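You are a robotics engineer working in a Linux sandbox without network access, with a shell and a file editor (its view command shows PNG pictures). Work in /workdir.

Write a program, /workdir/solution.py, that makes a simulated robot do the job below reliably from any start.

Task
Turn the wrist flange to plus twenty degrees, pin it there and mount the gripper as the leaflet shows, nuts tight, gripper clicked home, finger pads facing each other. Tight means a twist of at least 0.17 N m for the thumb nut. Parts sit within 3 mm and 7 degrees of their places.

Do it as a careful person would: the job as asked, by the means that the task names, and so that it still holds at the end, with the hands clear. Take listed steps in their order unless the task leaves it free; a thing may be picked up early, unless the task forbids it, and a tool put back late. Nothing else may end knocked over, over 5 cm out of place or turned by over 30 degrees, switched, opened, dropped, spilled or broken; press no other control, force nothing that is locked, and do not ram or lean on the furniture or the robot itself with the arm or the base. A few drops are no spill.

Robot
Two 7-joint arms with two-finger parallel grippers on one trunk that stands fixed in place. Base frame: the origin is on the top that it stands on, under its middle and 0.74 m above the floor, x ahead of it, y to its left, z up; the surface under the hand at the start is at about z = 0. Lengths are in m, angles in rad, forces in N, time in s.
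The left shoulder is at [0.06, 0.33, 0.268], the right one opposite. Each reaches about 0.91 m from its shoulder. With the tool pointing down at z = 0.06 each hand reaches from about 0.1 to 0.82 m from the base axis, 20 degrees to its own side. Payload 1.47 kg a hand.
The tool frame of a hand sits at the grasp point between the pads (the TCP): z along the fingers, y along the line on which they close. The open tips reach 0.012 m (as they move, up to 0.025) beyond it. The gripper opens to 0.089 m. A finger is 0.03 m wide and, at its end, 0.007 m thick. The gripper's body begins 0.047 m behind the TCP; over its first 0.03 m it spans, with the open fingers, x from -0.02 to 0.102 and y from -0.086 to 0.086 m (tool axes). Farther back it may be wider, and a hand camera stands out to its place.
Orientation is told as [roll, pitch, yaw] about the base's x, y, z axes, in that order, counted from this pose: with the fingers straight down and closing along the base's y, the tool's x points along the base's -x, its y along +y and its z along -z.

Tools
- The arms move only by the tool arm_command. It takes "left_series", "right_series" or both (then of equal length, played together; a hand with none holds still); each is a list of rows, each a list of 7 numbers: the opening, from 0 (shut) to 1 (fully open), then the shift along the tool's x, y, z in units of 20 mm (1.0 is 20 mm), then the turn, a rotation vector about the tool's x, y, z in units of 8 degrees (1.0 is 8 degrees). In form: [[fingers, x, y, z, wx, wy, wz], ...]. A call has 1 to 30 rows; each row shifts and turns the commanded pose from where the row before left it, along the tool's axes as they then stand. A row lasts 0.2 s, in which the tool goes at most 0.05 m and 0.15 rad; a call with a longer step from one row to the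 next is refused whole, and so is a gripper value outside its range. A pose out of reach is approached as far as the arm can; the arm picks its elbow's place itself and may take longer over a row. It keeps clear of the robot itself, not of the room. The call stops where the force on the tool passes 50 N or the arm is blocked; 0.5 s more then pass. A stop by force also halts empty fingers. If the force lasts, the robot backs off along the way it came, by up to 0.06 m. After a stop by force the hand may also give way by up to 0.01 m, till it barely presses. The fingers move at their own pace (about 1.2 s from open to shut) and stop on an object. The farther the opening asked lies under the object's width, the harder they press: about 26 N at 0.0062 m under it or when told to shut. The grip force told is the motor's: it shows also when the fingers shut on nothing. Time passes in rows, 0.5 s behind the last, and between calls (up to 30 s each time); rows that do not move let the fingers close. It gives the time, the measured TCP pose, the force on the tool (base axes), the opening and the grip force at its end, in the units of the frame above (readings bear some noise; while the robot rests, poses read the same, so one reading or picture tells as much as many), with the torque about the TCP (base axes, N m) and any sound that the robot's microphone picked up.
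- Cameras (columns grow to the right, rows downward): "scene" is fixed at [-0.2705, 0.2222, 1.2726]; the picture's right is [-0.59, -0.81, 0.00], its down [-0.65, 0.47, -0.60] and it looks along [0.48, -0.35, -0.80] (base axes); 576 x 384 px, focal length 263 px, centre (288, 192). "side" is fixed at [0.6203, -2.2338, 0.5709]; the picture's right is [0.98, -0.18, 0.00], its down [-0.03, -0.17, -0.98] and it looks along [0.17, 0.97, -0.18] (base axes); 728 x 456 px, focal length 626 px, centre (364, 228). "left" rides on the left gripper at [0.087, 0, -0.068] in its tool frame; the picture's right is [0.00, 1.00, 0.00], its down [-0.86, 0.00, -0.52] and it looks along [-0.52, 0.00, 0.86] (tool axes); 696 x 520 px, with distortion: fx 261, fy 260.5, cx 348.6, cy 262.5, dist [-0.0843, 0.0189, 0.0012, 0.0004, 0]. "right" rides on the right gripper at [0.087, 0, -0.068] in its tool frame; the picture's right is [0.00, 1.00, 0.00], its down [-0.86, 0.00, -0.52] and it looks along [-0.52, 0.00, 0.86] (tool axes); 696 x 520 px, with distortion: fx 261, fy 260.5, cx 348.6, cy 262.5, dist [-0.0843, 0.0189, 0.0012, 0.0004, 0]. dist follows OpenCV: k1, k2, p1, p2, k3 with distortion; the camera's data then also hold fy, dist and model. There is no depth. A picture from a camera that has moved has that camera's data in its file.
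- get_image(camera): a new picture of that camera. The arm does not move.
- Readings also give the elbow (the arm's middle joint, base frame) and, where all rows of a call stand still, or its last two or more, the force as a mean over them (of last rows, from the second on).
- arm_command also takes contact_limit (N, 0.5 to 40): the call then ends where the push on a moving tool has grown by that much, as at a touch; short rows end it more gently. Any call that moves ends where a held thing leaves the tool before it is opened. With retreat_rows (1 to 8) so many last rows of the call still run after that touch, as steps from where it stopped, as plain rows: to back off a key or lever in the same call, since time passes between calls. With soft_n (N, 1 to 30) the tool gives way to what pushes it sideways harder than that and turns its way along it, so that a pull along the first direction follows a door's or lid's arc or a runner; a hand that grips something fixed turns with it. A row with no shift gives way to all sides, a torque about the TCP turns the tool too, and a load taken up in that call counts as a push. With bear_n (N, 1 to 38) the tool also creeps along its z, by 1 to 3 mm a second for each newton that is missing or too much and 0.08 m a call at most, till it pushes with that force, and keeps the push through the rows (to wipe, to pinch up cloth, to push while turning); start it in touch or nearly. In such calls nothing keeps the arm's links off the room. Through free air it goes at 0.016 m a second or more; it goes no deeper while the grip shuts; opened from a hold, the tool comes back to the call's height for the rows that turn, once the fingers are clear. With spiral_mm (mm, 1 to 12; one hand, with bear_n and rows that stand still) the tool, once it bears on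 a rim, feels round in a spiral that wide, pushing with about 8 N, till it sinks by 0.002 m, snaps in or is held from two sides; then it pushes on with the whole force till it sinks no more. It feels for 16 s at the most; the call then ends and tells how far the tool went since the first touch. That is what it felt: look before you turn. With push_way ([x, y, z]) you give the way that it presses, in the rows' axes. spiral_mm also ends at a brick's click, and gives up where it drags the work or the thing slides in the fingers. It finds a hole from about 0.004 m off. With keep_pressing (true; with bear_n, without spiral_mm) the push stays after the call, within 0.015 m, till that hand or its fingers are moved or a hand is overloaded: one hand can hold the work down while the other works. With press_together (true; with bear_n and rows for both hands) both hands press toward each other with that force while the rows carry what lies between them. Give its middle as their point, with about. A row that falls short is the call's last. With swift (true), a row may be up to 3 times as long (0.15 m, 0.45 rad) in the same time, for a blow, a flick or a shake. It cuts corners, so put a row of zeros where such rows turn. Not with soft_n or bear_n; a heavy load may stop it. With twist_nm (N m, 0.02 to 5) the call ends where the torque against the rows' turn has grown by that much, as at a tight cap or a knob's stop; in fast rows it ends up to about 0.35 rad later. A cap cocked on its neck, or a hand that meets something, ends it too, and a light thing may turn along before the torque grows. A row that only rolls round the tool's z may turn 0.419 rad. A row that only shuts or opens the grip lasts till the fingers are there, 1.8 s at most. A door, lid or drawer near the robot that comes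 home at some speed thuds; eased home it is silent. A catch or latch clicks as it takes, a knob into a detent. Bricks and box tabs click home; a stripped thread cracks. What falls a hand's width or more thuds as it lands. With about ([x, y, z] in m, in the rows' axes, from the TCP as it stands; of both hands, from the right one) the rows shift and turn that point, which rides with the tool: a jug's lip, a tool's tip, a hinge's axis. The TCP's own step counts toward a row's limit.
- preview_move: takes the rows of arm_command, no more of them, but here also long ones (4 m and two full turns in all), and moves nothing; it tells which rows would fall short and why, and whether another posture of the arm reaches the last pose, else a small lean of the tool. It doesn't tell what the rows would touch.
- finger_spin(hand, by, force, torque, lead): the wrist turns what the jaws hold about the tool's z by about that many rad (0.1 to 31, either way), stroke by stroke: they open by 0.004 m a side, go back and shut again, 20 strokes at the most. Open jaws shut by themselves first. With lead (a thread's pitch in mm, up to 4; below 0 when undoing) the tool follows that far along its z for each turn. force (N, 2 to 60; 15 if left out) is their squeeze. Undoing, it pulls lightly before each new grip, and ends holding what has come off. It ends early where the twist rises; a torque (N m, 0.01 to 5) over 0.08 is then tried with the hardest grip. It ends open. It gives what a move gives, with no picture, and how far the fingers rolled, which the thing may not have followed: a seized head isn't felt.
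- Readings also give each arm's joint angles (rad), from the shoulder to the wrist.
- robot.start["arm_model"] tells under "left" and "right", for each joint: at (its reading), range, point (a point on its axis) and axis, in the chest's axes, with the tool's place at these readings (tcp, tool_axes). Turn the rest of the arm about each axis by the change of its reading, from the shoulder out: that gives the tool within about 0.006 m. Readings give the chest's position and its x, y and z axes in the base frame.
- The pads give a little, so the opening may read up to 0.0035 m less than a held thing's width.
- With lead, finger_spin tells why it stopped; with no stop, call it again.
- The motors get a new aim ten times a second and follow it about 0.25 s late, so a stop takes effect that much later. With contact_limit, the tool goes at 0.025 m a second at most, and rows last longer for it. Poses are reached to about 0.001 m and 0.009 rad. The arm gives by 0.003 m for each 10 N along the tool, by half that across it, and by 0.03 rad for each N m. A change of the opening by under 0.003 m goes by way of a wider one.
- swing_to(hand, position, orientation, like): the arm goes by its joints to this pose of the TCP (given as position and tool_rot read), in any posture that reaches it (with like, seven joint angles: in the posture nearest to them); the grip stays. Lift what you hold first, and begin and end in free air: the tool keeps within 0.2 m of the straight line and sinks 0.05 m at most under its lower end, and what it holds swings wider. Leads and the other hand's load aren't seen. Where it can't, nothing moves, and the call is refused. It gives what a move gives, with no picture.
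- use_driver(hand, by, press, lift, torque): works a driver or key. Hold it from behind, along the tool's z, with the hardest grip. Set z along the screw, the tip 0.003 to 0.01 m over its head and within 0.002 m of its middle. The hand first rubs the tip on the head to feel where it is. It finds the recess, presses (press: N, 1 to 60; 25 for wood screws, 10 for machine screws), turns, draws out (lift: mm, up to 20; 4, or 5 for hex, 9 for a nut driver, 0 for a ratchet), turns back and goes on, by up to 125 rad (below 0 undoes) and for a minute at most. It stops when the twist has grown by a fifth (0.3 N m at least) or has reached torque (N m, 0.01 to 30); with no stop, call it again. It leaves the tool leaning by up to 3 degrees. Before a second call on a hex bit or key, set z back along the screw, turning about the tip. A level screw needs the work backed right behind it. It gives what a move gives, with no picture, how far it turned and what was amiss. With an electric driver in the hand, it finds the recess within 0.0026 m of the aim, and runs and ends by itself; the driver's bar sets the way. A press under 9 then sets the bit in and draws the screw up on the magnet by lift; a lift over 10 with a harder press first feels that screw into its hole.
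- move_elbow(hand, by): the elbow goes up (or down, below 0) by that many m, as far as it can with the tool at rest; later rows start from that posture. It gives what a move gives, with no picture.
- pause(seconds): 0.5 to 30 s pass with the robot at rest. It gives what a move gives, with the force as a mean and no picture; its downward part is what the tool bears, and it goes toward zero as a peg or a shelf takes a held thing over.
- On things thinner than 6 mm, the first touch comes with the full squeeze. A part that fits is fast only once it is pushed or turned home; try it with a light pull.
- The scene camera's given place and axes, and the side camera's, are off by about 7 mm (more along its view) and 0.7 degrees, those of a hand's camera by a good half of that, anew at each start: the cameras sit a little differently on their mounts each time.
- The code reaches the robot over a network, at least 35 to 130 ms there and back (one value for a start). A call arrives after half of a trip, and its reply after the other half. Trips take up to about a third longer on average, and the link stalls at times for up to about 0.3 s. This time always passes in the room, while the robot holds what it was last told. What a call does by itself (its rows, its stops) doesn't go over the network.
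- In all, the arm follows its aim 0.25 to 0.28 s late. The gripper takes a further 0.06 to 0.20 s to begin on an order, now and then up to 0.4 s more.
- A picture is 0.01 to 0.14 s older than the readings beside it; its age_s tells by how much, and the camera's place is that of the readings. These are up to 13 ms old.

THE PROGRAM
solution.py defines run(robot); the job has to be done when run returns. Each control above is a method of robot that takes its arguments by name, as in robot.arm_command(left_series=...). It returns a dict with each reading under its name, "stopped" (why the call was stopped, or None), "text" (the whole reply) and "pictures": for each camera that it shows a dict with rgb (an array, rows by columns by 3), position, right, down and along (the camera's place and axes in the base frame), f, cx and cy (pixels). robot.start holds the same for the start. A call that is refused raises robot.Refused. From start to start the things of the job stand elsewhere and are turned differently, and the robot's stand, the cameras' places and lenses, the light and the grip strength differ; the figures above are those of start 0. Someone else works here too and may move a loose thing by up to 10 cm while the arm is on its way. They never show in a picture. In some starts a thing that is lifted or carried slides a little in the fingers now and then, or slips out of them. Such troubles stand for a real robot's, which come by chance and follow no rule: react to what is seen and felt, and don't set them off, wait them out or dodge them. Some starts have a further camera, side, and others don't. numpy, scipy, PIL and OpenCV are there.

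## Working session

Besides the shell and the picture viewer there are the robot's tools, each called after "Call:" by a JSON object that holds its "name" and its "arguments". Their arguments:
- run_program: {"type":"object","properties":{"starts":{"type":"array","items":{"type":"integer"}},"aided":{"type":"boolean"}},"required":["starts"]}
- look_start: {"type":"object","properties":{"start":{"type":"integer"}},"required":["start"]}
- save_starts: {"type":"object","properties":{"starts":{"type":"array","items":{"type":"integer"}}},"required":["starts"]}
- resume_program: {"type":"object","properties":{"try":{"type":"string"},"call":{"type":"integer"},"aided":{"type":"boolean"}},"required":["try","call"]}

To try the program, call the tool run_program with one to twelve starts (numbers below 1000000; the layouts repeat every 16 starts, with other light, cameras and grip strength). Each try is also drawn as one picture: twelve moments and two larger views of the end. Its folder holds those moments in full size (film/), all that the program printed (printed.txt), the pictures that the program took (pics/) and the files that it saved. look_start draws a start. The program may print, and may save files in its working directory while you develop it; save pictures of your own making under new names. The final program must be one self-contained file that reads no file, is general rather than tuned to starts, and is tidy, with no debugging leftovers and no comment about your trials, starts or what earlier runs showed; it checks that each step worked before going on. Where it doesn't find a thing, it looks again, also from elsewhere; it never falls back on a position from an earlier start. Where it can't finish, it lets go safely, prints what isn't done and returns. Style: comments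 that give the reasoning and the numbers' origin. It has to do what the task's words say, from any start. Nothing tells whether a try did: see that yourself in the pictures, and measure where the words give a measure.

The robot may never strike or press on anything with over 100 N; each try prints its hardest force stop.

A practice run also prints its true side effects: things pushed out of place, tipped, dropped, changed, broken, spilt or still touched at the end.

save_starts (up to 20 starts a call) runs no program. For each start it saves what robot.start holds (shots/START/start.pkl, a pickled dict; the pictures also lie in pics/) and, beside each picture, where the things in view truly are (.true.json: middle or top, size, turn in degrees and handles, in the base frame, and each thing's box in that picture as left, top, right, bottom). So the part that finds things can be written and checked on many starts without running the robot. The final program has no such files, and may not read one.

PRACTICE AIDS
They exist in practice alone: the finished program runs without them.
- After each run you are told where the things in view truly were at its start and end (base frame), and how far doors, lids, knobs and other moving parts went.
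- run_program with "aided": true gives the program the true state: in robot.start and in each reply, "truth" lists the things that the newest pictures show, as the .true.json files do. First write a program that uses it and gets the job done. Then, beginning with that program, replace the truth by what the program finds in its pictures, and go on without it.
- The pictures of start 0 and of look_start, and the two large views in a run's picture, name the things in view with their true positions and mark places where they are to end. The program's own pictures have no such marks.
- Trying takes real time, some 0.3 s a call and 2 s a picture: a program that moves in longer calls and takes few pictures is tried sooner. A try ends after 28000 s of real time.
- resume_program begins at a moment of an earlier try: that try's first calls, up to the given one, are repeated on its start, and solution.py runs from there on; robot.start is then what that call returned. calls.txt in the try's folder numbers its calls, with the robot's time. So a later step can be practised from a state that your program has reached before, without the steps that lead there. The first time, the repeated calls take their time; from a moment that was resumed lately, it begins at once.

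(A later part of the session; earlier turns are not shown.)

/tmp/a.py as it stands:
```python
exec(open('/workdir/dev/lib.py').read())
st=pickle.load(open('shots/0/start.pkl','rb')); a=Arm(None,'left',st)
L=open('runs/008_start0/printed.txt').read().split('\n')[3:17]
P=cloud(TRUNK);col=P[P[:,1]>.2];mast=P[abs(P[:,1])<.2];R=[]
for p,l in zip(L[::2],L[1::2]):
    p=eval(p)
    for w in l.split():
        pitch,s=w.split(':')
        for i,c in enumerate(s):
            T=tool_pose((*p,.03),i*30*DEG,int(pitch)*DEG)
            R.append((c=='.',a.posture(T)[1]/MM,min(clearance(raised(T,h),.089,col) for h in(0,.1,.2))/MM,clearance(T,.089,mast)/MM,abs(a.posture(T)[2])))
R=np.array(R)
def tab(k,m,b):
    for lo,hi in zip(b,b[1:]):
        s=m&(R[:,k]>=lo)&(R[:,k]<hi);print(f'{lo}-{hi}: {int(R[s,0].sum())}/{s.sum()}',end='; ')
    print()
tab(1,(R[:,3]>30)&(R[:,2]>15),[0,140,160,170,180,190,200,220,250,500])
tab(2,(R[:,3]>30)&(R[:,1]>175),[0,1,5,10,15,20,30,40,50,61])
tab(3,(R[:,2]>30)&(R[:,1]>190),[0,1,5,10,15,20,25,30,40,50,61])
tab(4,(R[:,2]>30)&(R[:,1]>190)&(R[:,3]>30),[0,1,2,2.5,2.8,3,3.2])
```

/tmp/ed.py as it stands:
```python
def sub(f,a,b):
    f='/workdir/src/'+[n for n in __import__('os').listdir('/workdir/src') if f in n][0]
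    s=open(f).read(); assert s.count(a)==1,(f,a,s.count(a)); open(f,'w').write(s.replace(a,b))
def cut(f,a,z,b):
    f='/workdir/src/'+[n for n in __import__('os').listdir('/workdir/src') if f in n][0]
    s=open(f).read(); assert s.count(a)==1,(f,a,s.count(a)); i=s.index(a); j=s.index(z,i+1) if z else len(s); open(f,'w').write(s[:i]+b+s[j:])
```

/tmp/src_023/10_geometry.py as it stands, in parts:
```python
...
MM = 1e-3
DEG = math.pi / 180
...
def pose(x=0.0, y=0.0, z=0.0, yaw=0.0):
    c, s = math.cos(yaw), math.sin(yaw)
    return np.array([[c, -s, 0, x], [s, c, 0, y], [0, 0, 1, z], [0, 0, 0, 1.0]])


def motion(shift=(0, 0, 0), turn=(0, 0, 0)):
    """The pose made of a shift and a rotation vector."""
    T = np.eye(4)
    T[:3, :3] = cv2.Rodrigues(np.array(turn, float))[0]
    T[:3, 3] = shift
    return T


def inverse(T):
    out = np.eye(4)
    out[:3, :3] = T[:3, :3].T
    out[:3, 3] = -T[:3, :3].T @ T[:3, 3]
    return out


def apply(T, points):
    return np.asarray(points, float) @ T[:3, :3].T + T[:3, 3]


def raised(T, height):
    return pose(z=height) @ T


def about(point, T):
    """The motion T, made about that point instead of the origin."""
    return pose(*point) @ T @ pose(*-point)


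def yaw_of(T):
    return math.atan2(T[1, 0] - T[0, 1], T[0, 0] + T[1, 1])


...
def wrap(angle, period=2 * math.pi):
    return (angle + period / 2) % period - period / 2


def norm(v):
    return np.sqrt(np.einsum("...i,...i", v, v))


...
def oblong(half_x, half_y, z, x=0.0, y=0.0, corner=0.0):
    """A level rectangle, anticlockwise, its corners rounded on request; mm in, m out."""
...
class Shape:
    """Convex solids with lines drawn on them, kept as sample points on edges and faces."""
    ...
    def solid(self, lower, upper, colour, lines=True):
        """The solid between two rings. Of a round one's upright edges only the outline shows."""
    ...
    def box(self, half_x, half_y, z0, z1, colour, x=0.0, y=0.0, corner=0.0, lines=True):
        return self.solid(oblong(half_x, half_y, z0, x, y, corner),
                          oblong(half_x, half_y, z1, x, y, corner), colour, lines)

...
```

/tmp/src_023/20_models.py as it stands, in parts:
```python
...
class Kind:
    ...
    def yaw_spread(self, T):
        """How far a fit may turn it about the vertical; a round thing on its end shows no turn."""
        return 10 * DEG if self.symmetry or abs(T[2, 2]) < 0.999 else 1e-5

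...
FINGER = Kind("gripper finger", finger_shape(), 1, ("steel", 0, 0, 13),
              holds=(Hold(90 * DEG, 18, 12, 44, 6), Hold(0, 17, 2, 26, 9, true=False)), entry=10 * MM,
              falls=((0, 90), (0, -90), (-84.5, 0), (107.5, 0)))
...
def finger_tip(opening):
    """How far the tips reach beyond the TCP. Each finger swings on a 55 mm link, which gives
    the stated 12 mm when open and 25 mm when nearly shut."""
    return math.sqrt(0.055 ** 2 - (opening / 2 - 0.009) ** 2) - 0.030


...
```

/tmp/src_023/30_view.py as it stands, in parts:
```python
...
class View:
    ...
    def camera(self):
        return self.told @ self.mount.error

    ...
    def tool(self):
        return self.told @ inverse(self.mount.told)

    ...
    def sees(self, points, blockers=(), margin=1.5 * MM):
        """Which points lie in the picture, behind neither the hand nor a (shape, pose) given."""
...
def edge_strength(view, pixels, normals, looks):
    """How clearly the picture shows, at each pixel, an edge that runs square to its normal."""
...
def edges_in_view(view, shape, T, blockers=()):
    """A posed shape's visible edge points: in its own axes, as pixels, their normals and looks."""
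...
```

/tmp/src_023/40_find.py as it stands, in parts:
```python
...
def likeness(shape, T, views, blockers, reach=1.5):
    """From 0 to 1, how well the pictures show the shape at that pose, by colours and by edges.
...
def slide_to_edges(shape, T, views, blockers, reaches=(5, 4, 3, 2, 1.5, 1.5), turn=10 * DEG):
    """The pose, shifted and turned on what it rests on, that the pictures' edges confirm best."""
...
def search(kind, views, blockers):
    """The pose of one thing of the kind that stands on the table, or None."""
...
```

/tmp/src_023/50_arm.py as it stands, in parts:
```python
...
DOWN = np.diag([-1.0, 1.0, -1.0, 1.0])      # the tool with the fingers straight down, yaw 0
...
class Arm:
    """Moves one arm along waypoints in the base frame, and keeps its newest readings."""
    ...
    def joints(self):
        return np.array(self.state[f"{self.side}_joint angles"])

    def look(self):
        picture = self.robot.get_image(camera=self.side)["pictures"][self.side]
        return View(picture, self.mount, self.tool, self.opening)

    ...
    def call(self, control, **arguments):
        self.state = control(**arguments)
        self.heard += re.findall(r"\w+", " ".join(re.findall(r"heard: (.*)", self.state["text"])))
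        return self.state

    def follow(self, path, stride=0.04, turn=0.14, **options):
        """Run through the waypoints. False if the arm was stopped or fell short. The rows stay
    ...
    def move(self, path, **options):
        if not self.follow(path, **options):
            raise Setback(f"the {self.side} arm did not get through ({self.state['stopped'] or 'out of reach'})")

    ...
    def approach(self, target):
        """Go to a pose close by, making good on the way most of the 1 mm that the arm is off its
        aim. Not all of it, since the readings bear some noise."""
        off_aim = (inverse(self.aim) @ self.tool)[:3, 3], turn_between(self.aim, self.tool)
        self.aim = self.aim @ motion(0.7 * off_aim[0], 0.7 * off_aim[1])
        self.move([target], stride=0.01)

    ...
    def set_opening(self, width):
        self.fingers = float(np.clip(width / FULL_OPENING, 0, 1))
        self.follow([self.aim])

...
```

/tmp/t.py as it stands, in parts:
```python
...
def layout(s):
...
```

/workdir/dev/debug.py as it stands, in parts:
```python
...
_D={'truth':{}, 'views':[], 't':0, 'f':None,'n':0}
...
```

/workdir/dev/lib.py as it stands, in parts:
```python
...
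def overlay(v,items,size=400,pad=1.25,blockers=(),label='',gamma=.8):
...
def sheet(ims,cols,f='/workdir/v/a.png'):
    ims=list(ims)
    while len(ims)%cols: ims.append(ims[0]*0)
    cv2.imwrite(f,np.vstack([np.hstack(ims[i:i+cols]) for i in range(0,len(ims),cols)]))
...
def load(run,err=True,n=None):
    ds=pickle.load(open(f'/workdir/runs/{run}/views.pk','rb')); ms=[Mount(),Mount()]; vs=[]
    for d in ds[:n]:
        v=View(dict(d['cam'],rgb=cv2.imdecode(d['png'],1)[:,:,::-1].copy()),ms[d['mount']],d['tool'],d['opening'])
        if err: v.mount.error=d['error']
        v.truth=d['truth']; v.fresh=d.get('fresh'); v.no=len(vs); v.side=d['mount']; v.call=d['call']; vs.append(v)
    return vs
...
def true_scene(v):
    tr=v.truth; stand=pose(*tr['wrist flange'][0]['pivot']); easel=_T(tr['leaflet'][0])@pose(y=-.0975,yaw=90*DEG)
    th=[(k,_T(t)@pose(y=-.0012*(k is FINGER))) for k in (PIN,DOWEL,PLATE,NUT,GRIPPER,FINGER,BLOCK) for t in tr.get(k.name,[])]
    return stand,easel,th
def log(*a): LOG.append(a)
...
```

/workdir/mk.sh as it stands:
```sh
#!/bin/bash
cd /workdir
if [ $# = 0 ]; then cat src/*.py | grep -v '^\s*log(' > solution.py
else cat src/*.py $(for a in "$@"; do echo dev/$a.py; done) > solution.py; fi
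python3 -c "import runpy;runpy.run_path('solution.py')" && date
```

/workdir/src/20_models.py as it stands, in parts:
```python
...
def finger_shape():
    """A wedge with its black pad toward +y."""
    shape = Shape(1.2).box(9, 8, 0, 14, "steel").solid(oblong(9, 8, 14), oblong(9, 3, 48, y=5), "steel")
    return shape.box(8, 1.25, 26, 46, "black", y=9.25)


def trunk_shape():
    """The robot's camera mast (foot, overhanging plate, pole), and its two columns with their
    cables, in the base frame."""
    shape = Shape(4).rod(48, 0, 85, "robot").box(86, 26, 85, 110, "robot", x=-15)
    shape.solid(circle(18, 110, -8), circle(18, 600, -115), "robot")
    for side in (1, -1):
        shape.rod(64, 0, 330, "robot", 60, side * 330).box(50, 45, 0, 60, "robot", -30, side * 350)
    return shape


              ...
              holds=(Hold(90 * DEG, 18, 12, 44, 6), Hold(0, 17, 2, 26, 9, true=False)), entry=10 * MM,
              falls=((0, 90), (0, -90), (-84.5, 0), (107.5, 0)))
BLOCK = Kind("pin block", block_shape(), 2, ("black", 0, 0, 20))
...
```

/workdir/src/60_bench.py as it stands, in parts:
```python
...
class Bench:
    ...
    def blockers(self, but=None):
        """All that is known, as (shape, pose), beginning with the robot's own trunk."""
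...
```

```bash
cd /workdir; cat > dev/probe.py <<'E'
def _run(robot):
    a=Arm(robot,'right',[])
    tq=lambda: round(float(a.state['right_ft_torque'][2]),3)
    T0=a.aim.copy(); T0[2,3]=0.1212+finger_tip(24*MM)
    T0=T0@motion(turn=(0,0,0.6*a.sign*a.joints[-1]))
    for h in (14,11):
        a.set_opening(36*MM); a.move([raised(T0,h*MM)]); a.approach(raised(T0,h*MM))
        z=[]
        for i in range(6): a.call(robot.pause,seconds=1); z.append(tq())
        print('free',z,a.joints[-1])
        a.set_opening(0); print('grip',a.state['right_gripper_force'],a.opening,tq())
        z=[]
        for i in range(12):
            a.follow([a.aim@motion(turn=(0,0,.05))]); z.append(tq())
        print(h,z,a.force)
        z=[]
        for i in range(4): a.call(robot.pause,seconds=1); z.append(tq())
        print('rest',z)
        a.set_opening(36*MM); a.set_opening(0); y=yaw_of(a.tool@DOWN)
        a.follow([a.aim@motion(turn=(0,0,.6))],turn=.03,twist_nm=.2); print('twist',a.state['stopped'],tq(),wrap(yaw_of(a.tool@DOWN)-y))
    print(a.state['text'])
    for t in (.2,.22,.25):
        a.set_opening(36*MM); a.move([raised(T0,14*MM)])
        a.call(robot.finger_spin,hand='right',by=3,lead=1.0,torque=t,force=40); a.aim=a.tool
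        print(t,[l for l in a.state['text'].split('\n') if not l.startswith(('left','right','chest'))])
E
./mk.sh debug probe
```

```text
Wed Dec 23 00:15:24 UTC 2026
```

Call:
{"name": "resume_program", "arguments": {"try": "023_start67", "call": 212}}

```text
start 67: the program ran to its end; ended at 980 s after 67 calls; force stops 0; side effects: none; picture: runs/024_start67/film.png
truly, at the start (base frame, m): index pin middle [0.135, 0.218, 0.024], turned -48.0 degrees; dowel middle [0.306, 0.167, 0.033], turned -105.0 degrees; adapter plate middle [0.086, 0.082, 0.011], turned -74.0 degrees; gripper finger middle [0.168, -0.238, 0.024], turned 173.0 degrees; gripper finger middle [0.391, -0.202, 0.024], turned 167.0 degrees; thumb nut middle [0.325, -0.056, 0.01], turned 167.0 degrees; thumb nut middle [0.118, -0.209, 0.01], turned -132.0 degrees; air gripper middle [0.252, -0.225, 0.03], turned -173.0 degrees; wrist flange middle [0.227, 0.01, 0.102], turned to -0.0 degrees (shut -45.0, open 45.0); leaflet middle [0.531, 0.143, 0.133], turned -99.0 degrees; pin block middle [0.311, 0.186, 0.015], turned -105.0 degrees
truly, at the end (base frame, m): index pin middle [0.177, -0.008, 0.109], turned -116.0 degrees; dowel middle [0.243, 0.014, 0.11], turned -125.0 degrees; adapter plate middle [0.23, 0.009, 0.12], turned -71.0 degrees; gripper finger middle [0.168, -0.238, 0.024], turned 173.0 degrees; gripper finger middle [0.391, -0.202, 0.024], turned 167.0 degrees; thumb nut middle [0.241, -0.021, 0.13], turned -137.0 degrees; thumb nut middle [0.219, 0.041, 0.13], turned 38.0 degrees; air gripper middle [0.252, -0.225, 0.03], turned -173.0 degrees; wrist flange middle [0.227, 0.009, 0.102], turned to 19.2 degrees (shut -45.0, open 45.0);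 pin block middle [0.311, 0.186, 0.015], turned -105.0 degrees; leaflet middle [0.531, 0.143, 0.133], turned -99.0 degrees
truly, parts that move: wrist flange turns from -45 (shut) to 45 (open) degrees: -0 at the start, -0.5 to 20.6 on the way, 19.2 at the end
free [-0.02, -0.05, -0.01, 0.0, 0.0, 0.01] 1.272
grip 20.8 0.0249 0.03
14 [0.04, 0.04, 0.06, 0.08, 0.12, 0.06, 0.09, 0.14, 0.14, 0.15, 0.09, 0.08] [ 0.1  3.  -0.6]
rest [0.06, 0.05, 0.06, 0.05]
twist stopped in row 9 (right hand): the torque grew by the amount asked; the commanded pose is now the measured one -0.03 -0.23499799999616622
free [-0.01, -0.02, 0.01, -0.02, -0.01, -0.01] 1.272
grip 21.2 0.0248 0.01
11 [0.19, 0.09, 0.13, 0.09, 0.12, 0.06, 0.04, 0.11, 0.15, 0.12, 0.14, 0.09] [ 0.1 -0.2 -1. ]
rest [0.08, 0.02, 0.05, 0.03]
twist None 0.09 -0.5989954999557505
time: 913.1
left_position: [0.2981, 0.7035, 0.2983]
left_tool_rot: [0.009, -0.005, -2.134]
left_force: [0.1, 0.0, 0.7]
left_ft_torque: [0.02, 0.0, -0.01]
left_gripper_width: 0.0888
left_gripper_force: 0.0
left_joint angles: [-0.45, -0.138, -0.524, 1.967, -0.061, 1.3, 0.054]
left_elbow: [0.0544, 0.3541, 0.5663]
right_position: [0.2192, 0.0411, 0.1575]
right_tool_rot: [-0.003, -0.009, 1.677]
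right_force: [-0.2, 0.5, 0.5]
right_ft_torque: [-0.01, -0.05, 0.09]
right_gripper_width: 0.0245
right_gripper_force: 20.6
right_joint angles: [0.129, -0.248, 1.011, 2.396, 0.272, 0.888, 2.417]
right_elbow: [0.0101, -0.2901, 0.557]
right joints allow a turn about the tool's z of: [1.222, -5.585]
chest position: [0.0, 0.0, 0.268]
chest axes: [[1.0, 0.0, 0.0], [0.0, 1.0, 0.0], [0.0, 0.0, 1.0]]
head pan, tilt: [-0.119, 1.117]
0.2 ['time: 935.4', 'head pan, tilt: [-0.119, 1.117]', 'fingers rolled: 3.002', 'strokes: 3']
0.22 ['time: 957.2', 'head pan, tilt: [-0.119, 1.117]', 'fingers rolled: 3.002', 'strokes: 3']
0.25 ['time: 979.8', 'head pan, tilt: [-0.119, 1.117]', 'fingers rolled: 3.002', 'strokes: 3']
```

```bash
cd /workdir; cat > dev/probe.py <<'E'
def _run(robot):
    a=Arm(robot,'right',[])
    tq=lambda: round(float(a.state['right_ft_torque'][2]),2)
    T0=a.aim.copy(); T0[2,3]=0.1212+finger_tip(24*MM)
    T0=T0@motion(turn=(0,0,1.2*a.sign*a.joints[-1]))
    def nut():
        a.look(); t=min(_D['truth']['thumb nut'],key=lambda t:norm(t['centre'][:2]-T0[:2,3])); return t
    def ny(): t=nut(); return (t['yaw'],round(yaw_of(a.tool@DOWN)/DEG),t['foot_top_z'][0],t['tilt'])
    a.set_opening(36*MM); a.move([raised(T0,14*MM)]); a.approach(raised(T0,14*MM))
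    print(nut()); print(_D['truth']['adapter plate'])
    for k in range(3):
        a.set_opening(0); print('grip',ny())
        for i in range(4):
            a.follow([a.aim@motion(turn=(0,0,.8))],turn=.1); print(tq(),ny(),end='; ')
        print()
        a.set_opening(36*MM); a.move([a.aim@motion(turn=(0,0,-1.6)),raised(T0,14*MM)])
    for f in (15,40):
        a.set_opening(36*MM); a.move([a.aim@motion(turn=(0,0,.6*a.sign*a.joints[-1])),raised(T0,14*MM)]); print(ny())
        a.call(robot.finger_spin,hand='right',by=3,lead=1.0,torque=.22,force=f); a.aim=a.tool
        print(f,[l for l in a.state['text'].split('\n') if not l.startswith(('left','right','chest'))],ny())
E
./mk.sh debug probe
```

```text
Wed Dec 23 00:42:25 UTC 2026
```

Call:
{"name": "resume_program", "arguments": {"try": "023_start67", "call": 212, "aided": true}}

```text
start 67: the program crashed; ended at 838 s after 2 calls; force stops 0; side effects: none; picture: runs/025_start67/film.png
truly, at the start (base frame, m): index pin middle [0.135, 0.218, 0.024], turned -48.0 degrees; dowel middle [0.306, 0.167, 0.033], turned -105.0 degrees; adapter plate middle [0.086, 0.082, 0.011], turned -74.0 degrees; gripper finger middle [0.168, -0.238, 0.024], turned 173.0 degrees; gripper finger middle [0.391, -0.202, 0.024], turned 167.0 degrees; thumb nut middle [0.325, -0.056, 0.01], turned 167.0 degrees; thumb nut middle [0.118, -0.209, 0.01], turned -132.0 degrees; air gripper middle [0.252, -0.225, 0.03], turned -173.0 degrees; wrist flange middle [0.227, 0.01, 0.102], turned to -0.0 degrees (shut -45.0, open 45.0); leaflet middle [0.531, 0.143, 0.133], turned -99.0 degrees; pin block middle [0.311, 0.186, 0.015], turned -105.0 degrees
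truly, at the end (base frame, m): index pin middle [0.177, -0.009, 0.109], turned -115.0 degrees; dowel middle [0.243, 0.014, 0.11], turned -125.0 degrees; adapter plate middle [0.23, 0.009, 0.12], turned -71.0 degrees; gripper finger middle [0.168, -0.238, 0.024], turned 173.0 degrees; gripper finger middle [0.391, -0.202, 0.024], turned 167.0 degrees; thumb nut middle [0.241, -0.021, 0.13], turned -137.0 degrees; thumb nut middle [0.219, 0.041, 0.131], turned 57.0 degrees; air gripper middle [0.252, -0.225, 0.03], turned -173.0 degrees; wrist flange middle [0.227, 0.009, 0.102], turned to 19.4 degrees (shut -45.0, open 45.0); pin block middle [0.311, 0.186, 0.015], turned -105.0 degrees; leaflet middle [0.531, 0.143, 0.133], turned -99.0 degrees
truly, parts that move: wrist flange turns from -45 (shut) to 45 (open) degrees: -0 at the start, -0 to 19.4 on the way, 19.4 at the end
Traceback (most recent call last):
  File "solution.py", line 2005, in run
    try: _run(_Spy(robot))
         ~~~~^^^^^^^^^^^^^
  File "solution.py", line 2023, in _run
    a.set_opening(36*MM); a.move([raised(T0,14*MM)]); a.approach(raised(T0,14*MM))
                          ~~~~~~^^^^^^^^^^^^^^^^^^^^
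  File "solution.py", line 1011, in move
    raise Setback(f"the {self.side} arm did not get through ({self.state['stopped'] or 'out of reach'})")
<run_path>.Setback: the right arm did not get through (out of reach)
```

```bash
cd /workdir; python3 - <<'E'
s=open('dev/probe.py').read()
s=s.replace("    T0=T0@motion(turn=(0,0,1.2*a.sign*a.joints[-1]))\n","    T0=T0@motion(turn=(0,0,-4.2)); a.move([a.aim@motion(turn=(0,0,-2))])\n")
open('dev/probe.py','w').write(s)
E
./mk.sh debug probe
```

```text
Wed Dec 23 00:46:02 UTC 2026
```

Call:
{"name": "resume_program", "arguments": {"try": "023_start67", "call": 212, "aided": true}}

```text
start 67: the program ran to its end; ended at 926 s after 51 calls; force stops 0; side effects: none; picture: runs/026_start67/film.png
truly, at the start (base frame, m): index pin middle [0.135, 0.218, 0.024], turned -48.0 degrees; dowel middle [0.306, 0.167, 0.033], turned -105.0 degrees; adapter plate middle [0.086, 0.082, 0.011], turned -74.0 degrees; gripper finger middle [0.168, -0.238, 0.024], turned 173.0 degrees; gripper finger middle [0.391, -0.202, 0.024], turned 167.0 degrees; thumb nut middle [0.325, -0.056, 0.01], turned 167.0 degrees; thumb nut middle [0.118, -0.209, 0.01], turned -132.0 degrees; air gripper middle [0.252, -0.225, 0.03], turned -173.0 degrees; wrist flange middle [0.227, 0.01, 0.102], turned to -0.0 degrees (shut -45.0, open 45.0); leaflet middle [0.531, 0.143, 0.133], turned -99.0 degrees; pin block middle [0.311, 0.186, 0.015], turned -105.0 degrees
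truly, at the end (base frame, m): index pin middle [0.177, -0.008, 0.109], turned -116.0 degrees; dowel middle [0.243, 0.014, 0.11], turned -125.0 degrees; adapter plate middle [0.23, 0.009, 0.12], turned -71.0 degrees; gripper finger middle [0.168, -0.238, 0.024], turned 173.0 degrees; gripper finger middle [0.391, -0.202, 0.024], turned 167.0 degrees; thumb nut middle [0.241, -0.021, 0.13], turned -137.0 degrees; thumb nut middle [0.219, 0.041, 0.13], turned 38.0 degrees; air gripper middle [0.252, -0.225, 0.03], turned -173.0 degrees; wrist flange middle [0.227, 0.009, 0.102], turned to 19.2 degrees (shut -45.0, open 45.0); pin block middle [0.311, 0.186, 0.015], turned -105.0 degrees; leaflet middle [0.531, 0.143, 0.133], turned -99.0 degrees
truly, parts that move: wrist flange turns from -45 (shut) to 45 (open) degrees: -0 at the start, -0 to 20.3 on the way, 19.2 at the end
{'name': 'thumb nut', 'centre': [0.219, 0.041, 0.131], 'size': [0.025, 0.025, 0.019], 'yaw': 57.0, 'tilt': 0, 'foot_top_z': [0.121, 0.14]}
[{'name': 'adapter plate', 'centre': [0.23, 0.009, 0.12], 'size': [0.09, 0.048, 0.021], 'yaw': -71.0, 'tilt': 0, 'foot_top_z': [0.109, 0.13]}]
grip (57.0, -54, 0.121, 0)
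0.07 (44.0, -99, 0.121, 0); 0.0 (43.0, -145, 0.121, 0); 0.06 (42.0, 169, 0.121, 0); 0.09 (42.0, 123, 0.121, 0); 
grip (43.0, -53, 0.121, 0)
-0.01 (42.0, -100, 0.121, 0); 0.03 (41.0, -145, 0.121, 0); 0.07 (41.0, 169, 0.121, 0); 0.05 (41.0, 123, 0.121, 0); 
grip (41.0, -54, 0.121, 0)
0.08 (41.0, -100, 0.121, 0); 0.05 (40.0, -145, 0.121, 0); 0.08 (40.0, 169, 0.121, 0); 0.04 (40.0, 123, 0.121, 0); 
(40.0, -54, 0.121, 0)
15 ['time: 909.9', 'head pan, tilt: [-0.119, 1.117]', 'fingers rolled: 3.002', 'strokes: 2'] (39.0, 135, 0.121, 0)
(39.0, -54, 0.121, 0)
40 ['time: 926.0', 'head pan, tilt: [-0.119, 1.117]', 'fingers rolled: 3.002', 'strokes: 2'] (38.0, 134, 0.121, 0)
```

```bash
cd /workdir; python3 - <<'E'
s=open('dev/probe.py').read()
s=s[:s.index("    print(nut());")]+'''    def trial(h,th,turn,look=True,dx=0,by=.6):
        a.set_opening(34*MM); T=raised(T0,h*MM)@pose(dx*MM); a.move([T]); a.approach(T); a.set_opening(0); y=yaw_of(a.tool@DOWN)
        c=np.r_[T0[:2,3],0]
        a.follow([about(c,pose(yaw=-q))@a.aim for q in np.arange(1,round(by/turn)+1)*turn],turn=.15,twist_nm=th)
        print(th,'STOP' if a.state['stopped'] else '-',round(wrap(yaw_of(a.tool@DOWN)-y)/DEG),nut()['yaw'] if look else '',end=' | ')
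    for th in (.08,.11,.14,.17,.2,.23,.26): trial(14,th,.02)
    print('\\ndeep')
    for th in (.17,.2,.23,.26): trial(10.5,th,.02)
    print('\\nfast')
    for th in (.17,.2,.23,.26): trial(10.5,th,.1,by=1.5)
    print('\\nslow')
    for th in (.17,.2,.23,.26): trial(10.5,th,.007,by=.21)
    print('\\noff')
    for th in (.17,.2,.23,.26): trial(10.5,th,.02,dx=6)
'''
open('dev/probe.py','w').write(s)
E
./mk.sh debug probe
```

```text
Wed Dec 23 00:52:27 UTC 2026
```

Call:
{"name": "resume_program", "arguments": {"try": "023_start67", "call": 212, "aided": true}}

```text
start 67: the program ran to its end; ended at 1098 s after 142 calls; force stops 0; side effects: wrist nut is still touched; picture: runs/027_start67/film.png
truly, at the start (base frame, m): index pin middle [0.135, 0.218, 0.024], turned -48.0 degrees; dowel middle [0.306, 0.167, 0.033], turned -105.0 degrees; adapter plate middle [0.086, 0.082, 0.011], turned -74.0 degrees; gripper finger middle [0.168, -0.238, 0.024], turned 173.0 degrees; gripper finger middle [0.391, -0.202, 0.024], turned 167.0 degrees; thumb nut middle [0.325, -0.056, 0.01], turned 167.0 degrees; thumb nut middle [0.118, -0.209, 0.01], turned -132.0 degrees; air gripper middle [0.252, -0.225, 0.03], turned -173.0 degrees; wrist flange middle [0.227, 0.01, 0.102], turned to -0.0 degrees (shut -45.0, open 45.0); leaflet middle [0.531, 0.143, 0.133], turned -99.0 degrees; pin block middle [0.311, 0.186, 0.015], turned -105.0 degrees
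truly, at the end (base frame, m): index pin middle [0.177, -0.009, 0.109], turned 154.0 degrees; adapter plate middle [0.23, 0.009, 0.12], turned -71.0 degrees; gripper finger middle [0.168, -0.238, 0.024], turned 173.0 degrees; gripper finger middle [0.391, -0.202, 0.024], turned 167.0 degrees; thumb nut middle [0.241, -0.021, 0.13], turned -137.0 degrees; thumb nut middle [0.219, 0.041, 0.13], turned 33.0 degrees; air gripper middle [0.252, -0.225, 0.03], turned -173.0 degrees; wrist flange middle [0.227, 0.009, 0.102], turned to 19.4 degrees (shut -45.0, open 45.0); pin block middle [0.311, 0.186, 0.015], turned -105.0 degrees; leaflet middle [0.531, 0.143, 0.133], turned -99.0 degrees
truly, parts that move: wrist flange turns from -45 (shut) to 45 (open) degrees: -0 at the start, -0 to 20.6 on the way, 19.4 at the end
0.08 STOP -2 55.0 | 0.11 STOP -4 51.0 | 0.14 STOP -7 45.0 | 0.17 STOP -7 44.0 | 0.2 - -34 42.0 | 0.23 - -34 41.0 | 0.26 - -34 40.0 | 
deep
0.17 STOP -11 39.0 | 0.2 - -34 38.0 | 0.23 - -34 37.0 | 0.26 - -35 36.0 | 
fast
0.17 STOP -13 36.0 | 0.2 STOP -16 36.0 | 0.23 - -86 35.0 | 0.26 - -86 35.0 | 
slow
0.17 - -12 35.0 | 0.2 - -12 35.0 | 0.23 - -11 35.0 | 0.26 - -12 35.0 | 
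off
0.17 STOP -15 34.0 | 0.2 STOP -18 34.0 | 0.23 - -34 34.0 | 0.26 - -34 33.0 |
```

```bash
cd /workdir; cat > /tmp/picks.py <<'E'
import sys; args=sys.argv[1:]; sys.argv=['x','lib']
exec(open('/tmp/t.py').read())
cv2.setNumThreads(1)
def cases(runs,kinds):
    for run in runs:
        if not os.path.exists(f'/workdir/runs/{run}/views.pk'): continue
        b=layout(int(run.split('start')[1])%16); vs=None; found=[]
        for l in open(f'/workdir/runs/{run}/log.txt'):
            m=re.search(r'candidate (\D+) (\S+) \[(.*?)\] (\S+)',l)
            if m: cand=m
            if '] found ' in l and 'dowel' not in l: found.append((cand[1],pose(*np.array(cand[3].split(),float)*MM,float(cand[4])*DEG)))
            m=re.search(r'\] plan (\D+) \d',l)
            if m: name=m[1]
            if 'sightings' in l: break
            if '] gripped' in l and name in kinds:
                i=int(re.search(r' v(\d+)\]',l)[1]); vs=vs or load(run); p=vs[i].tool[:2,3]
                t=min([t for t in b.things if t.kind.name==name],key=lambda t:norm(t.pose[:2,3]-p),default=None)
                if t is None or norm(t.pose[:2,3]-p)>.03: continue
                T0=min([T for n,T in found if n==name],key=lambda T:norm(T[:2,3]-p))
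                yield run,i,t,T0,vs,b.blockers(t)
def err(t,T): return np.r_[(inverse(t.pose)@T)[:2,3]/MM,wrap(yaw_of(T)-yaw_of(t.pose),math.pi)/DEG*(t.kind.symmetry>0)]
def old(t,T,vs,i,bl):
    for V in (vs[i-1:i],vs[i:i+1],vs[i-1:i+1]): T=slide_to_edges(t.kind.shape,T,V,bl,turn=t.kind.yaw_spread(T))
    return likeness(t.kind.shape,T,V,bl),T
def multi(t,T,vs,i,bl):
    V=vs[i-1:i+1]; sh=t.kind.shape; tu=t.kind.yaw_spread(T)
    Ts=[slide_to_edges(sh,T,V,bl,turn=tu)]+[slide_to_edges(sh,pose(x*MM,y*MM)@T,V,bl,(2,2,1.5,1.5),tu) for x,y in itertools.product((-2,0,2),repeat=2)]
    return max([(likeness(sh,U,V,bl),U) for U in Ts],key=first)
if args[0]!='lib':
  out=[]
  for run,i,t,T0,vs,bl in cases(args[1:],args[0].split(',')):
    r=[f(t,T0,vs,i,bl) for f in (old,multi)]
    out.append(np.r_[err(t,T0),r[0][0],err(t,r[0][1]),r[1][0],err(t,r[1][1])])
    if max(norm(out[-1][4:6]),norm(out[-1][8:10]))>1.5 or abs(out[-1][[6,10]]).max()>3 or r[1][0]-r[0][0]>.02: print(run,i,t.kind.name,out[-1].round(2),flush=True)
  out=np.array(out); print(len(out),out.mean(0).round(2),'\n',out.std(0).round(2))
E
R=$(cd runs; ls -d 017_* 018_* 021_* 023_*); export OMP_NUM_THREADS=1; (time python3 /tmp/picks.py 'gripper finger' $R > /tmp/pa.txt 2>&1 & python3 /tmp/picks.py 'thumb nut,index pin,air gripper,adapter plate' $(cd runs; ls -d 021_* 023_*) > /tmp/pb.txt 2>&1; wait); cat /tmp/pa.txt /tmp/pb.txt
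```

```text
017_start41 58 gripper finger [-0.58  0.41 -1.04  0.85  0.39  0.81  0.34  0.87  0.42  1.4   0.01]
017_start41 62 gripper finger [-0.66 -0.73  1.65  0.46 -0.55 -6.12 -0.4   0.75 -0.34 -1.37  0.54]
018_start2 21 gripper finger [-0.05 -0.77 -0.23  0.68  0.16 -1.15  0.6   0.68  0.72 -1.64  4.22]
018_start4 30 gripper finger [-0.13 -0.85 -0.5   0.85 -0.46 -1.66  1.5   0.86 -0.47 -1.56  1.73]
018_start5 21 gripper finger [-1.   -0.11 -0.27  0.81 -0.17  0.42  0.21  0.82 -0.15  2.05  0.72]
018_start5 30 gripper finger [ 0.26 -0.49  1.38  0.81  0.31  0.51  0.4   0.82  0.32  1.88 -0.87]
018_start6 30 gripper finger [-0.55 -0.94  0.4   0.8   0.48  0.27  0.09  0.84  0.49  1.09 -0.03]
021_start32 46 gripper finger [-0.13  1.06  0.18  0.85 -0.27 -0.12  0.3   0.87  0.23 -0.16  3.91]
021_start32 50 gripper finger [0.61 0.38 2.19 0.82 0.86 1.14 0.2  0.85 0.85 1.85 0.62]
021_start44 58 gripper finger [-0.71  0.01 -0.98  0.81 -0.28  0.12 -0.56  0.85 -0.25  1.84 -0.72]
021_start44 64 gripper finger [ 0.45 -0.63 -1.66  0.76  0.61 -0.97  3.31  0.76  0.95 -1.87  5.14]
021_start53 45 gripper finger [-0.77  0.16  0.13  0.8  -0.2  -0.22  0.44  0.8  -0.18  1.9   0.6 ]
023_start55 45 gripper finger [-0.52 -1.04 -1.2   0.85 -0.51  1.93 -0.38  0.85 -0.49  1.92 -0.45]
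023_start64 45 gripper finger [-0.69  0.34 -0.43  0.76 -0.75 -0.75 -0.2   0.76  0.3  -1.13  8.36]
023_start64 49 gripper finger [-0.06  0.3   2.8   0.8   0.3   1.59 -1.29  0.81  0.32  2.34 -1.75]
60 [-0.1  -0.34  0.28  0.8   0.08 -0.12  0.08  0.81  0.12  0.15  0.33] 
 [0.52 0.62 1.29 0.06 0.47 1.09 0.94 0.05 0.47 1.04 1.68]
021_start44 34 adapter plate [-0.49 -0.15 -0.24  0.58 -2.81 -2.6  18.32  0.32 -2.93 -0.53  5.48]
021_start44 37 adapter plate [-0.49 -0.15 -0.24  0.28  0.05 -2.85 -0.7   0.28  0.12 -2.56 -0.11]
023_start59 37 thumb nut [ 0.86 -0.13  0.    0.86  0.56 -1.54  0.    0.86  0.54 -1.55  0.  ]
90 [-0.08  0.1   0.03  0.85 -0.06 -0.14  0.23  0.84 -0.06 -0.12  0.1 ] 
 [0.62 0.7  0.24 0.07 0.6  0.63 1.93 0.09 0.61 0.56 0.61]
real	1m0.173s
user	0m57.694s
sys	0m1.085s
```

```bash
cd /workdir; cat > /tmp/o.py <<'E'
import sys; sys.argv=['x','lib']
exec(open('/tmp/picks.py').read())
C=[]; data=[]
for run,i,t,T0,vs,bl in cases([os.path.basename(d) for d in sorted(glob.glob('runs/021_*')+glob.glob('runs/023_*')+glob.glob('runs/018_*'))],['gripper finger']):
    keep=[]
    for v in vs[:i+1]:
        e=apply(inverse(t.pose),v.camera[:3,3])-(0,0,.024)
        if norm(e)<.3 and v.sees(apply(t.pose,t.kind.shape.corners),bl).all():
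            keep.append(v)
            C.append((abs(e[0])/norm(e)**2,e[1]/norm(e)**2,overlay(v,[(FINGER.shape,slide_to_edges(FINGER.shape,t.pose,[v],bl,(2,1.5)))],pad=1.2,label=f'{run} {v.no} {(e/MM).round()}')))
    data.append((run,i,t.pose,[v.no for v in keep]))
pickle.dump(data,open('/tmp/fing.pk','wb')); print(len(C))
sheet([c[2] for c in sorted(C,key=lambda c:-c[0])[:4]]+[max(C,key=lambda c:c[1])[2],min(C,key=lambda c:c[1])[2]],3)
E
python3 /tmp/o.py
```

```text
351
```

View /workdir/v/a.png

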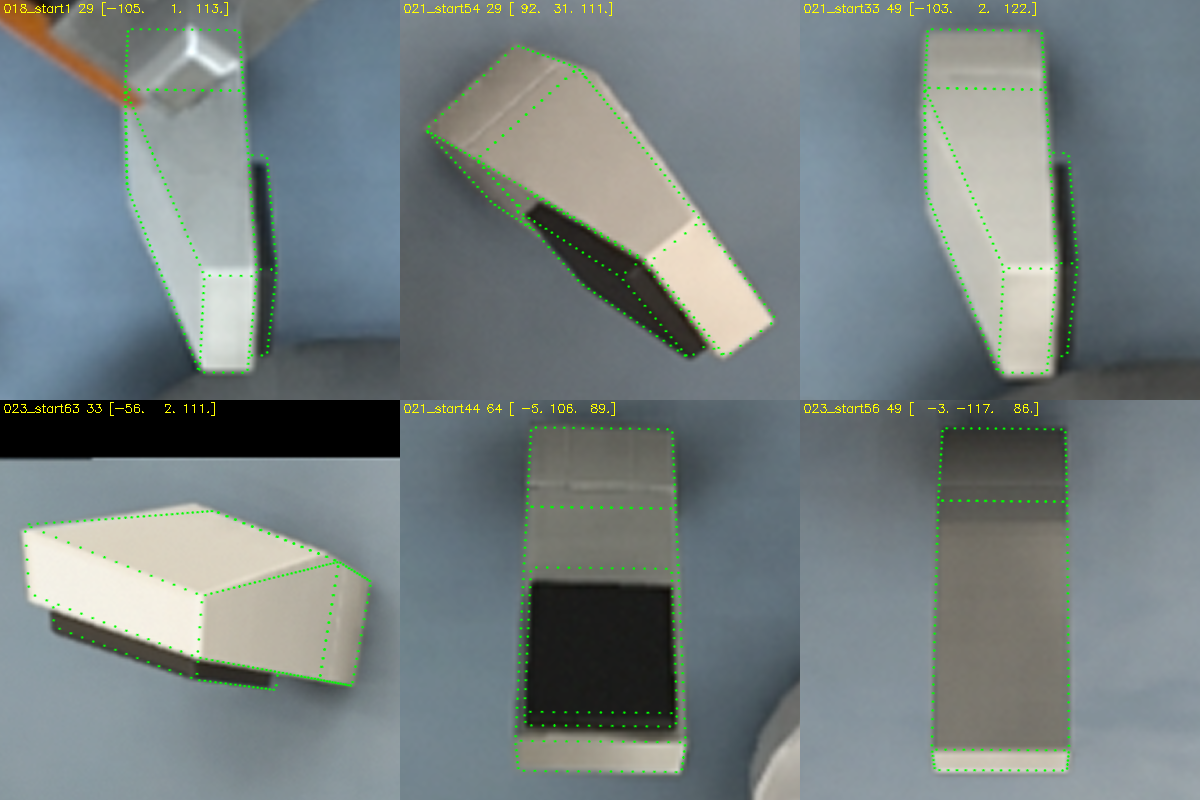

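```bash
cd /workdir; cat > /tmp/o2.py <<'E'
exec(open('/workdir/dev/lib.py').read())
cv2.setNumThreads(1)
data=[]; last=None
for run,i,T,nos in pickle.load(open('/tmp/fing.pk','rb')):
    if run!=last: vs=load(run); last=run
    V=[vs[n] for n in nos if vs[n].side==vs[i].side and norm(vs[n].camera[:3,3]-T[:3,3])<.27 and (vs[n].opening>.08 or n>=i-1)]
    if len(V)>=3: data.append([T,V[-4:]])
data=data[:26]; print(len(data))
def make(hx,hy,bend,y0,top,pt,p0,p1,px):
    s=Shape(1.2).box(hx,hy,0,bend,"steel").solid(oblong(hx,hy,bend),oblong(hx,(hy-y0)/2,top,y=(hy+y0)/2),"steel")
    _,y,z=s.edges[:,:3].T/MM; s.edges=s.edges[(abs(z-bend)>.1)|(y<.1-hy)]
    return s.box(px,pt/2,p0,p1,"black",y=hy+pt/2)
par=dict(hx=9,hy=8,bend=17,y0=2,top=48,pt=2,p0=28,p1=46.5,px=7.75)
def score(p):
    s=make(**p); t=[]
    for T,V in data:
        for v in V:
            _,px,n,l=edges_in_view(v,s,T); t.append(np.sqrt(np.maximum(edge_strength(v,px,n,l),0)).mean())
    return np.mean(t)
for st in (.5,.5,.25,.25):
    s=make(**par)
    for d in data: d[0]=slide_to_edges(s,d[0],d[1],[],(2,1.5,1.5))
    best=score(par)
    for k in par:
        for sg in (1,-1):
            while True:
                q=dict(par); q[k]+=sg*st; sc=score(q)
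                if sc<=best: break
                best,par=sc,q
    print(round(best,3),par,flush=True)
E
time python3 /tmp/o2.py
```

```text
10
3.609 {'hx': 9, 'hy': 8, 'bend': 18.5, 'y0': 2, 'top': 48.5, 'pt': 2, 'p0': 29.0, 'p1': 46.5, 'px': 7.75}
3.634 {'hx': 9, 'hy': 8, 'bend': 18.5, 'y0': 2, 'top': 48.5, 'pt': 2, 'p0': 29.0, 'p1': 46.5, 'px': 7.75}
3.646 {'hx': 9, 'hy': 8, 'bend': 18.5, 'y0': 1.75, 'top': 48.75, 'pt': 2, 'p0': 29.0, 'p1': 46.5, 'px': 7.75}
3.652 {'hx': 9, 'hy': 8, 'bend': 18.5, 'y0': 1.75, 'top': 48.75, 'pt': 2, 'p0': 29.0, 'p1': 46.5, 'px': 7.75}
real	0m31.143s
user	0m29.773s
sys	0m0.908s
```

```bash
cd /workdir; python3 - <<'E'
exec(open('/tmp/ed.py').read())
cut('20_','''    shape = Shape(1.2).box(9, 8, 0, 14, "steel")''','''\n\ndef trunk_shape''','''    bend = 18.5
    shape = Shape(1.2).box(9, 8, 0, bend, "steel").solid(oblong(9, 8, bend), oblong(9, 3, 48.5, y=5), "steel")
    _, y, z = shape.edges[:, :3].T / MM
    shape.edges = shape.edges[(abs(z - bend) > 0.1) | (y < -7.9)]       # only its back has an edge there
    return shape.box(7.75, 1, 29, 46.5, "black", y=9)
''')
sub('20_','(-84.5, 0), (107.5, 0)','(-86, 0), (108.4, 0)')
E
sed -i 's/y=-.0012/y=-.001/' dev/lib.py; R=$(cd runs; ls -d 017_* 018_* 021_* 023_*); OMP_NUM_THREADS=1 python3 /tmp/picks.py 'gripper finger' $R
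```

```text
017_start36 58 gripper finger [ 0.05 -0.2   0.75  0.9   0.64 -0.54  0.99  0.91  0.93 -0.51  3.18]
017_start47 55 gripper finger [-0.47  0.63  1.87  0.77 -0.42 -0.43 -0.02  0.78  0.25 -0.09  3.78]
60 [-0.1  -0.54  0.28  0.86  0.08 -0.33  0.29  0.87  0.09 -0.32  0.37] 
 [0.52 0.62 1.29 0.04 0.43 0.48 0.65 0.04 0.45 0.48 0.9 ]
```

```bash
cd /workdir; cat > /tmp/o3.py <<'E'
import sys; A=sys.argv[1:]; sys.argv=['x','lib']
exec(open('/tmp/picks.py').read())
rng=np.random.default_rng(0); out=[]
for run,i,t,T0,vs,bl in cases([os.path.basename(d) for a in A for d in sorted(glob.glob(f'runs/{a}_*'))],['gripper finger']):
    for k in range(5):
        T=T0@pose(*rng.normal(0,1.2*MM,2),0,rng.normal(0,2*DEG))
        s,U=old(t,T,vs,i,bl); e=err(t,U); out.append(e)
        if norm(e[:2])>1.6 or abs(e[2])>4: s2,U2=multi(t,U,vs,i,bl); print(run,i,err(t,T).round(1),round(s,2),e.round(1),round(s2,2),err(t,U2).round(1))
print(len(out),np.std(out,0))
E
export OMP_NUM_THREADS=1; (python3 /tmp/o3.py 017 018 > /tmp/pa.txt & python3 /tmp/o3.py 021 023 > /tmp/pb.txt; wait); cat /tmp/pa.txt /tmp/pb.txt
```

```text
150 [0.425 0.422 0.72 ]
021_start62 49 [-2.  -4.7 -0.2] 0.7 [-0.5 -6.   1.1] 0.84 [-0.5 -0.4  0.3]
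150 [0.433 0.712 0.573]
```

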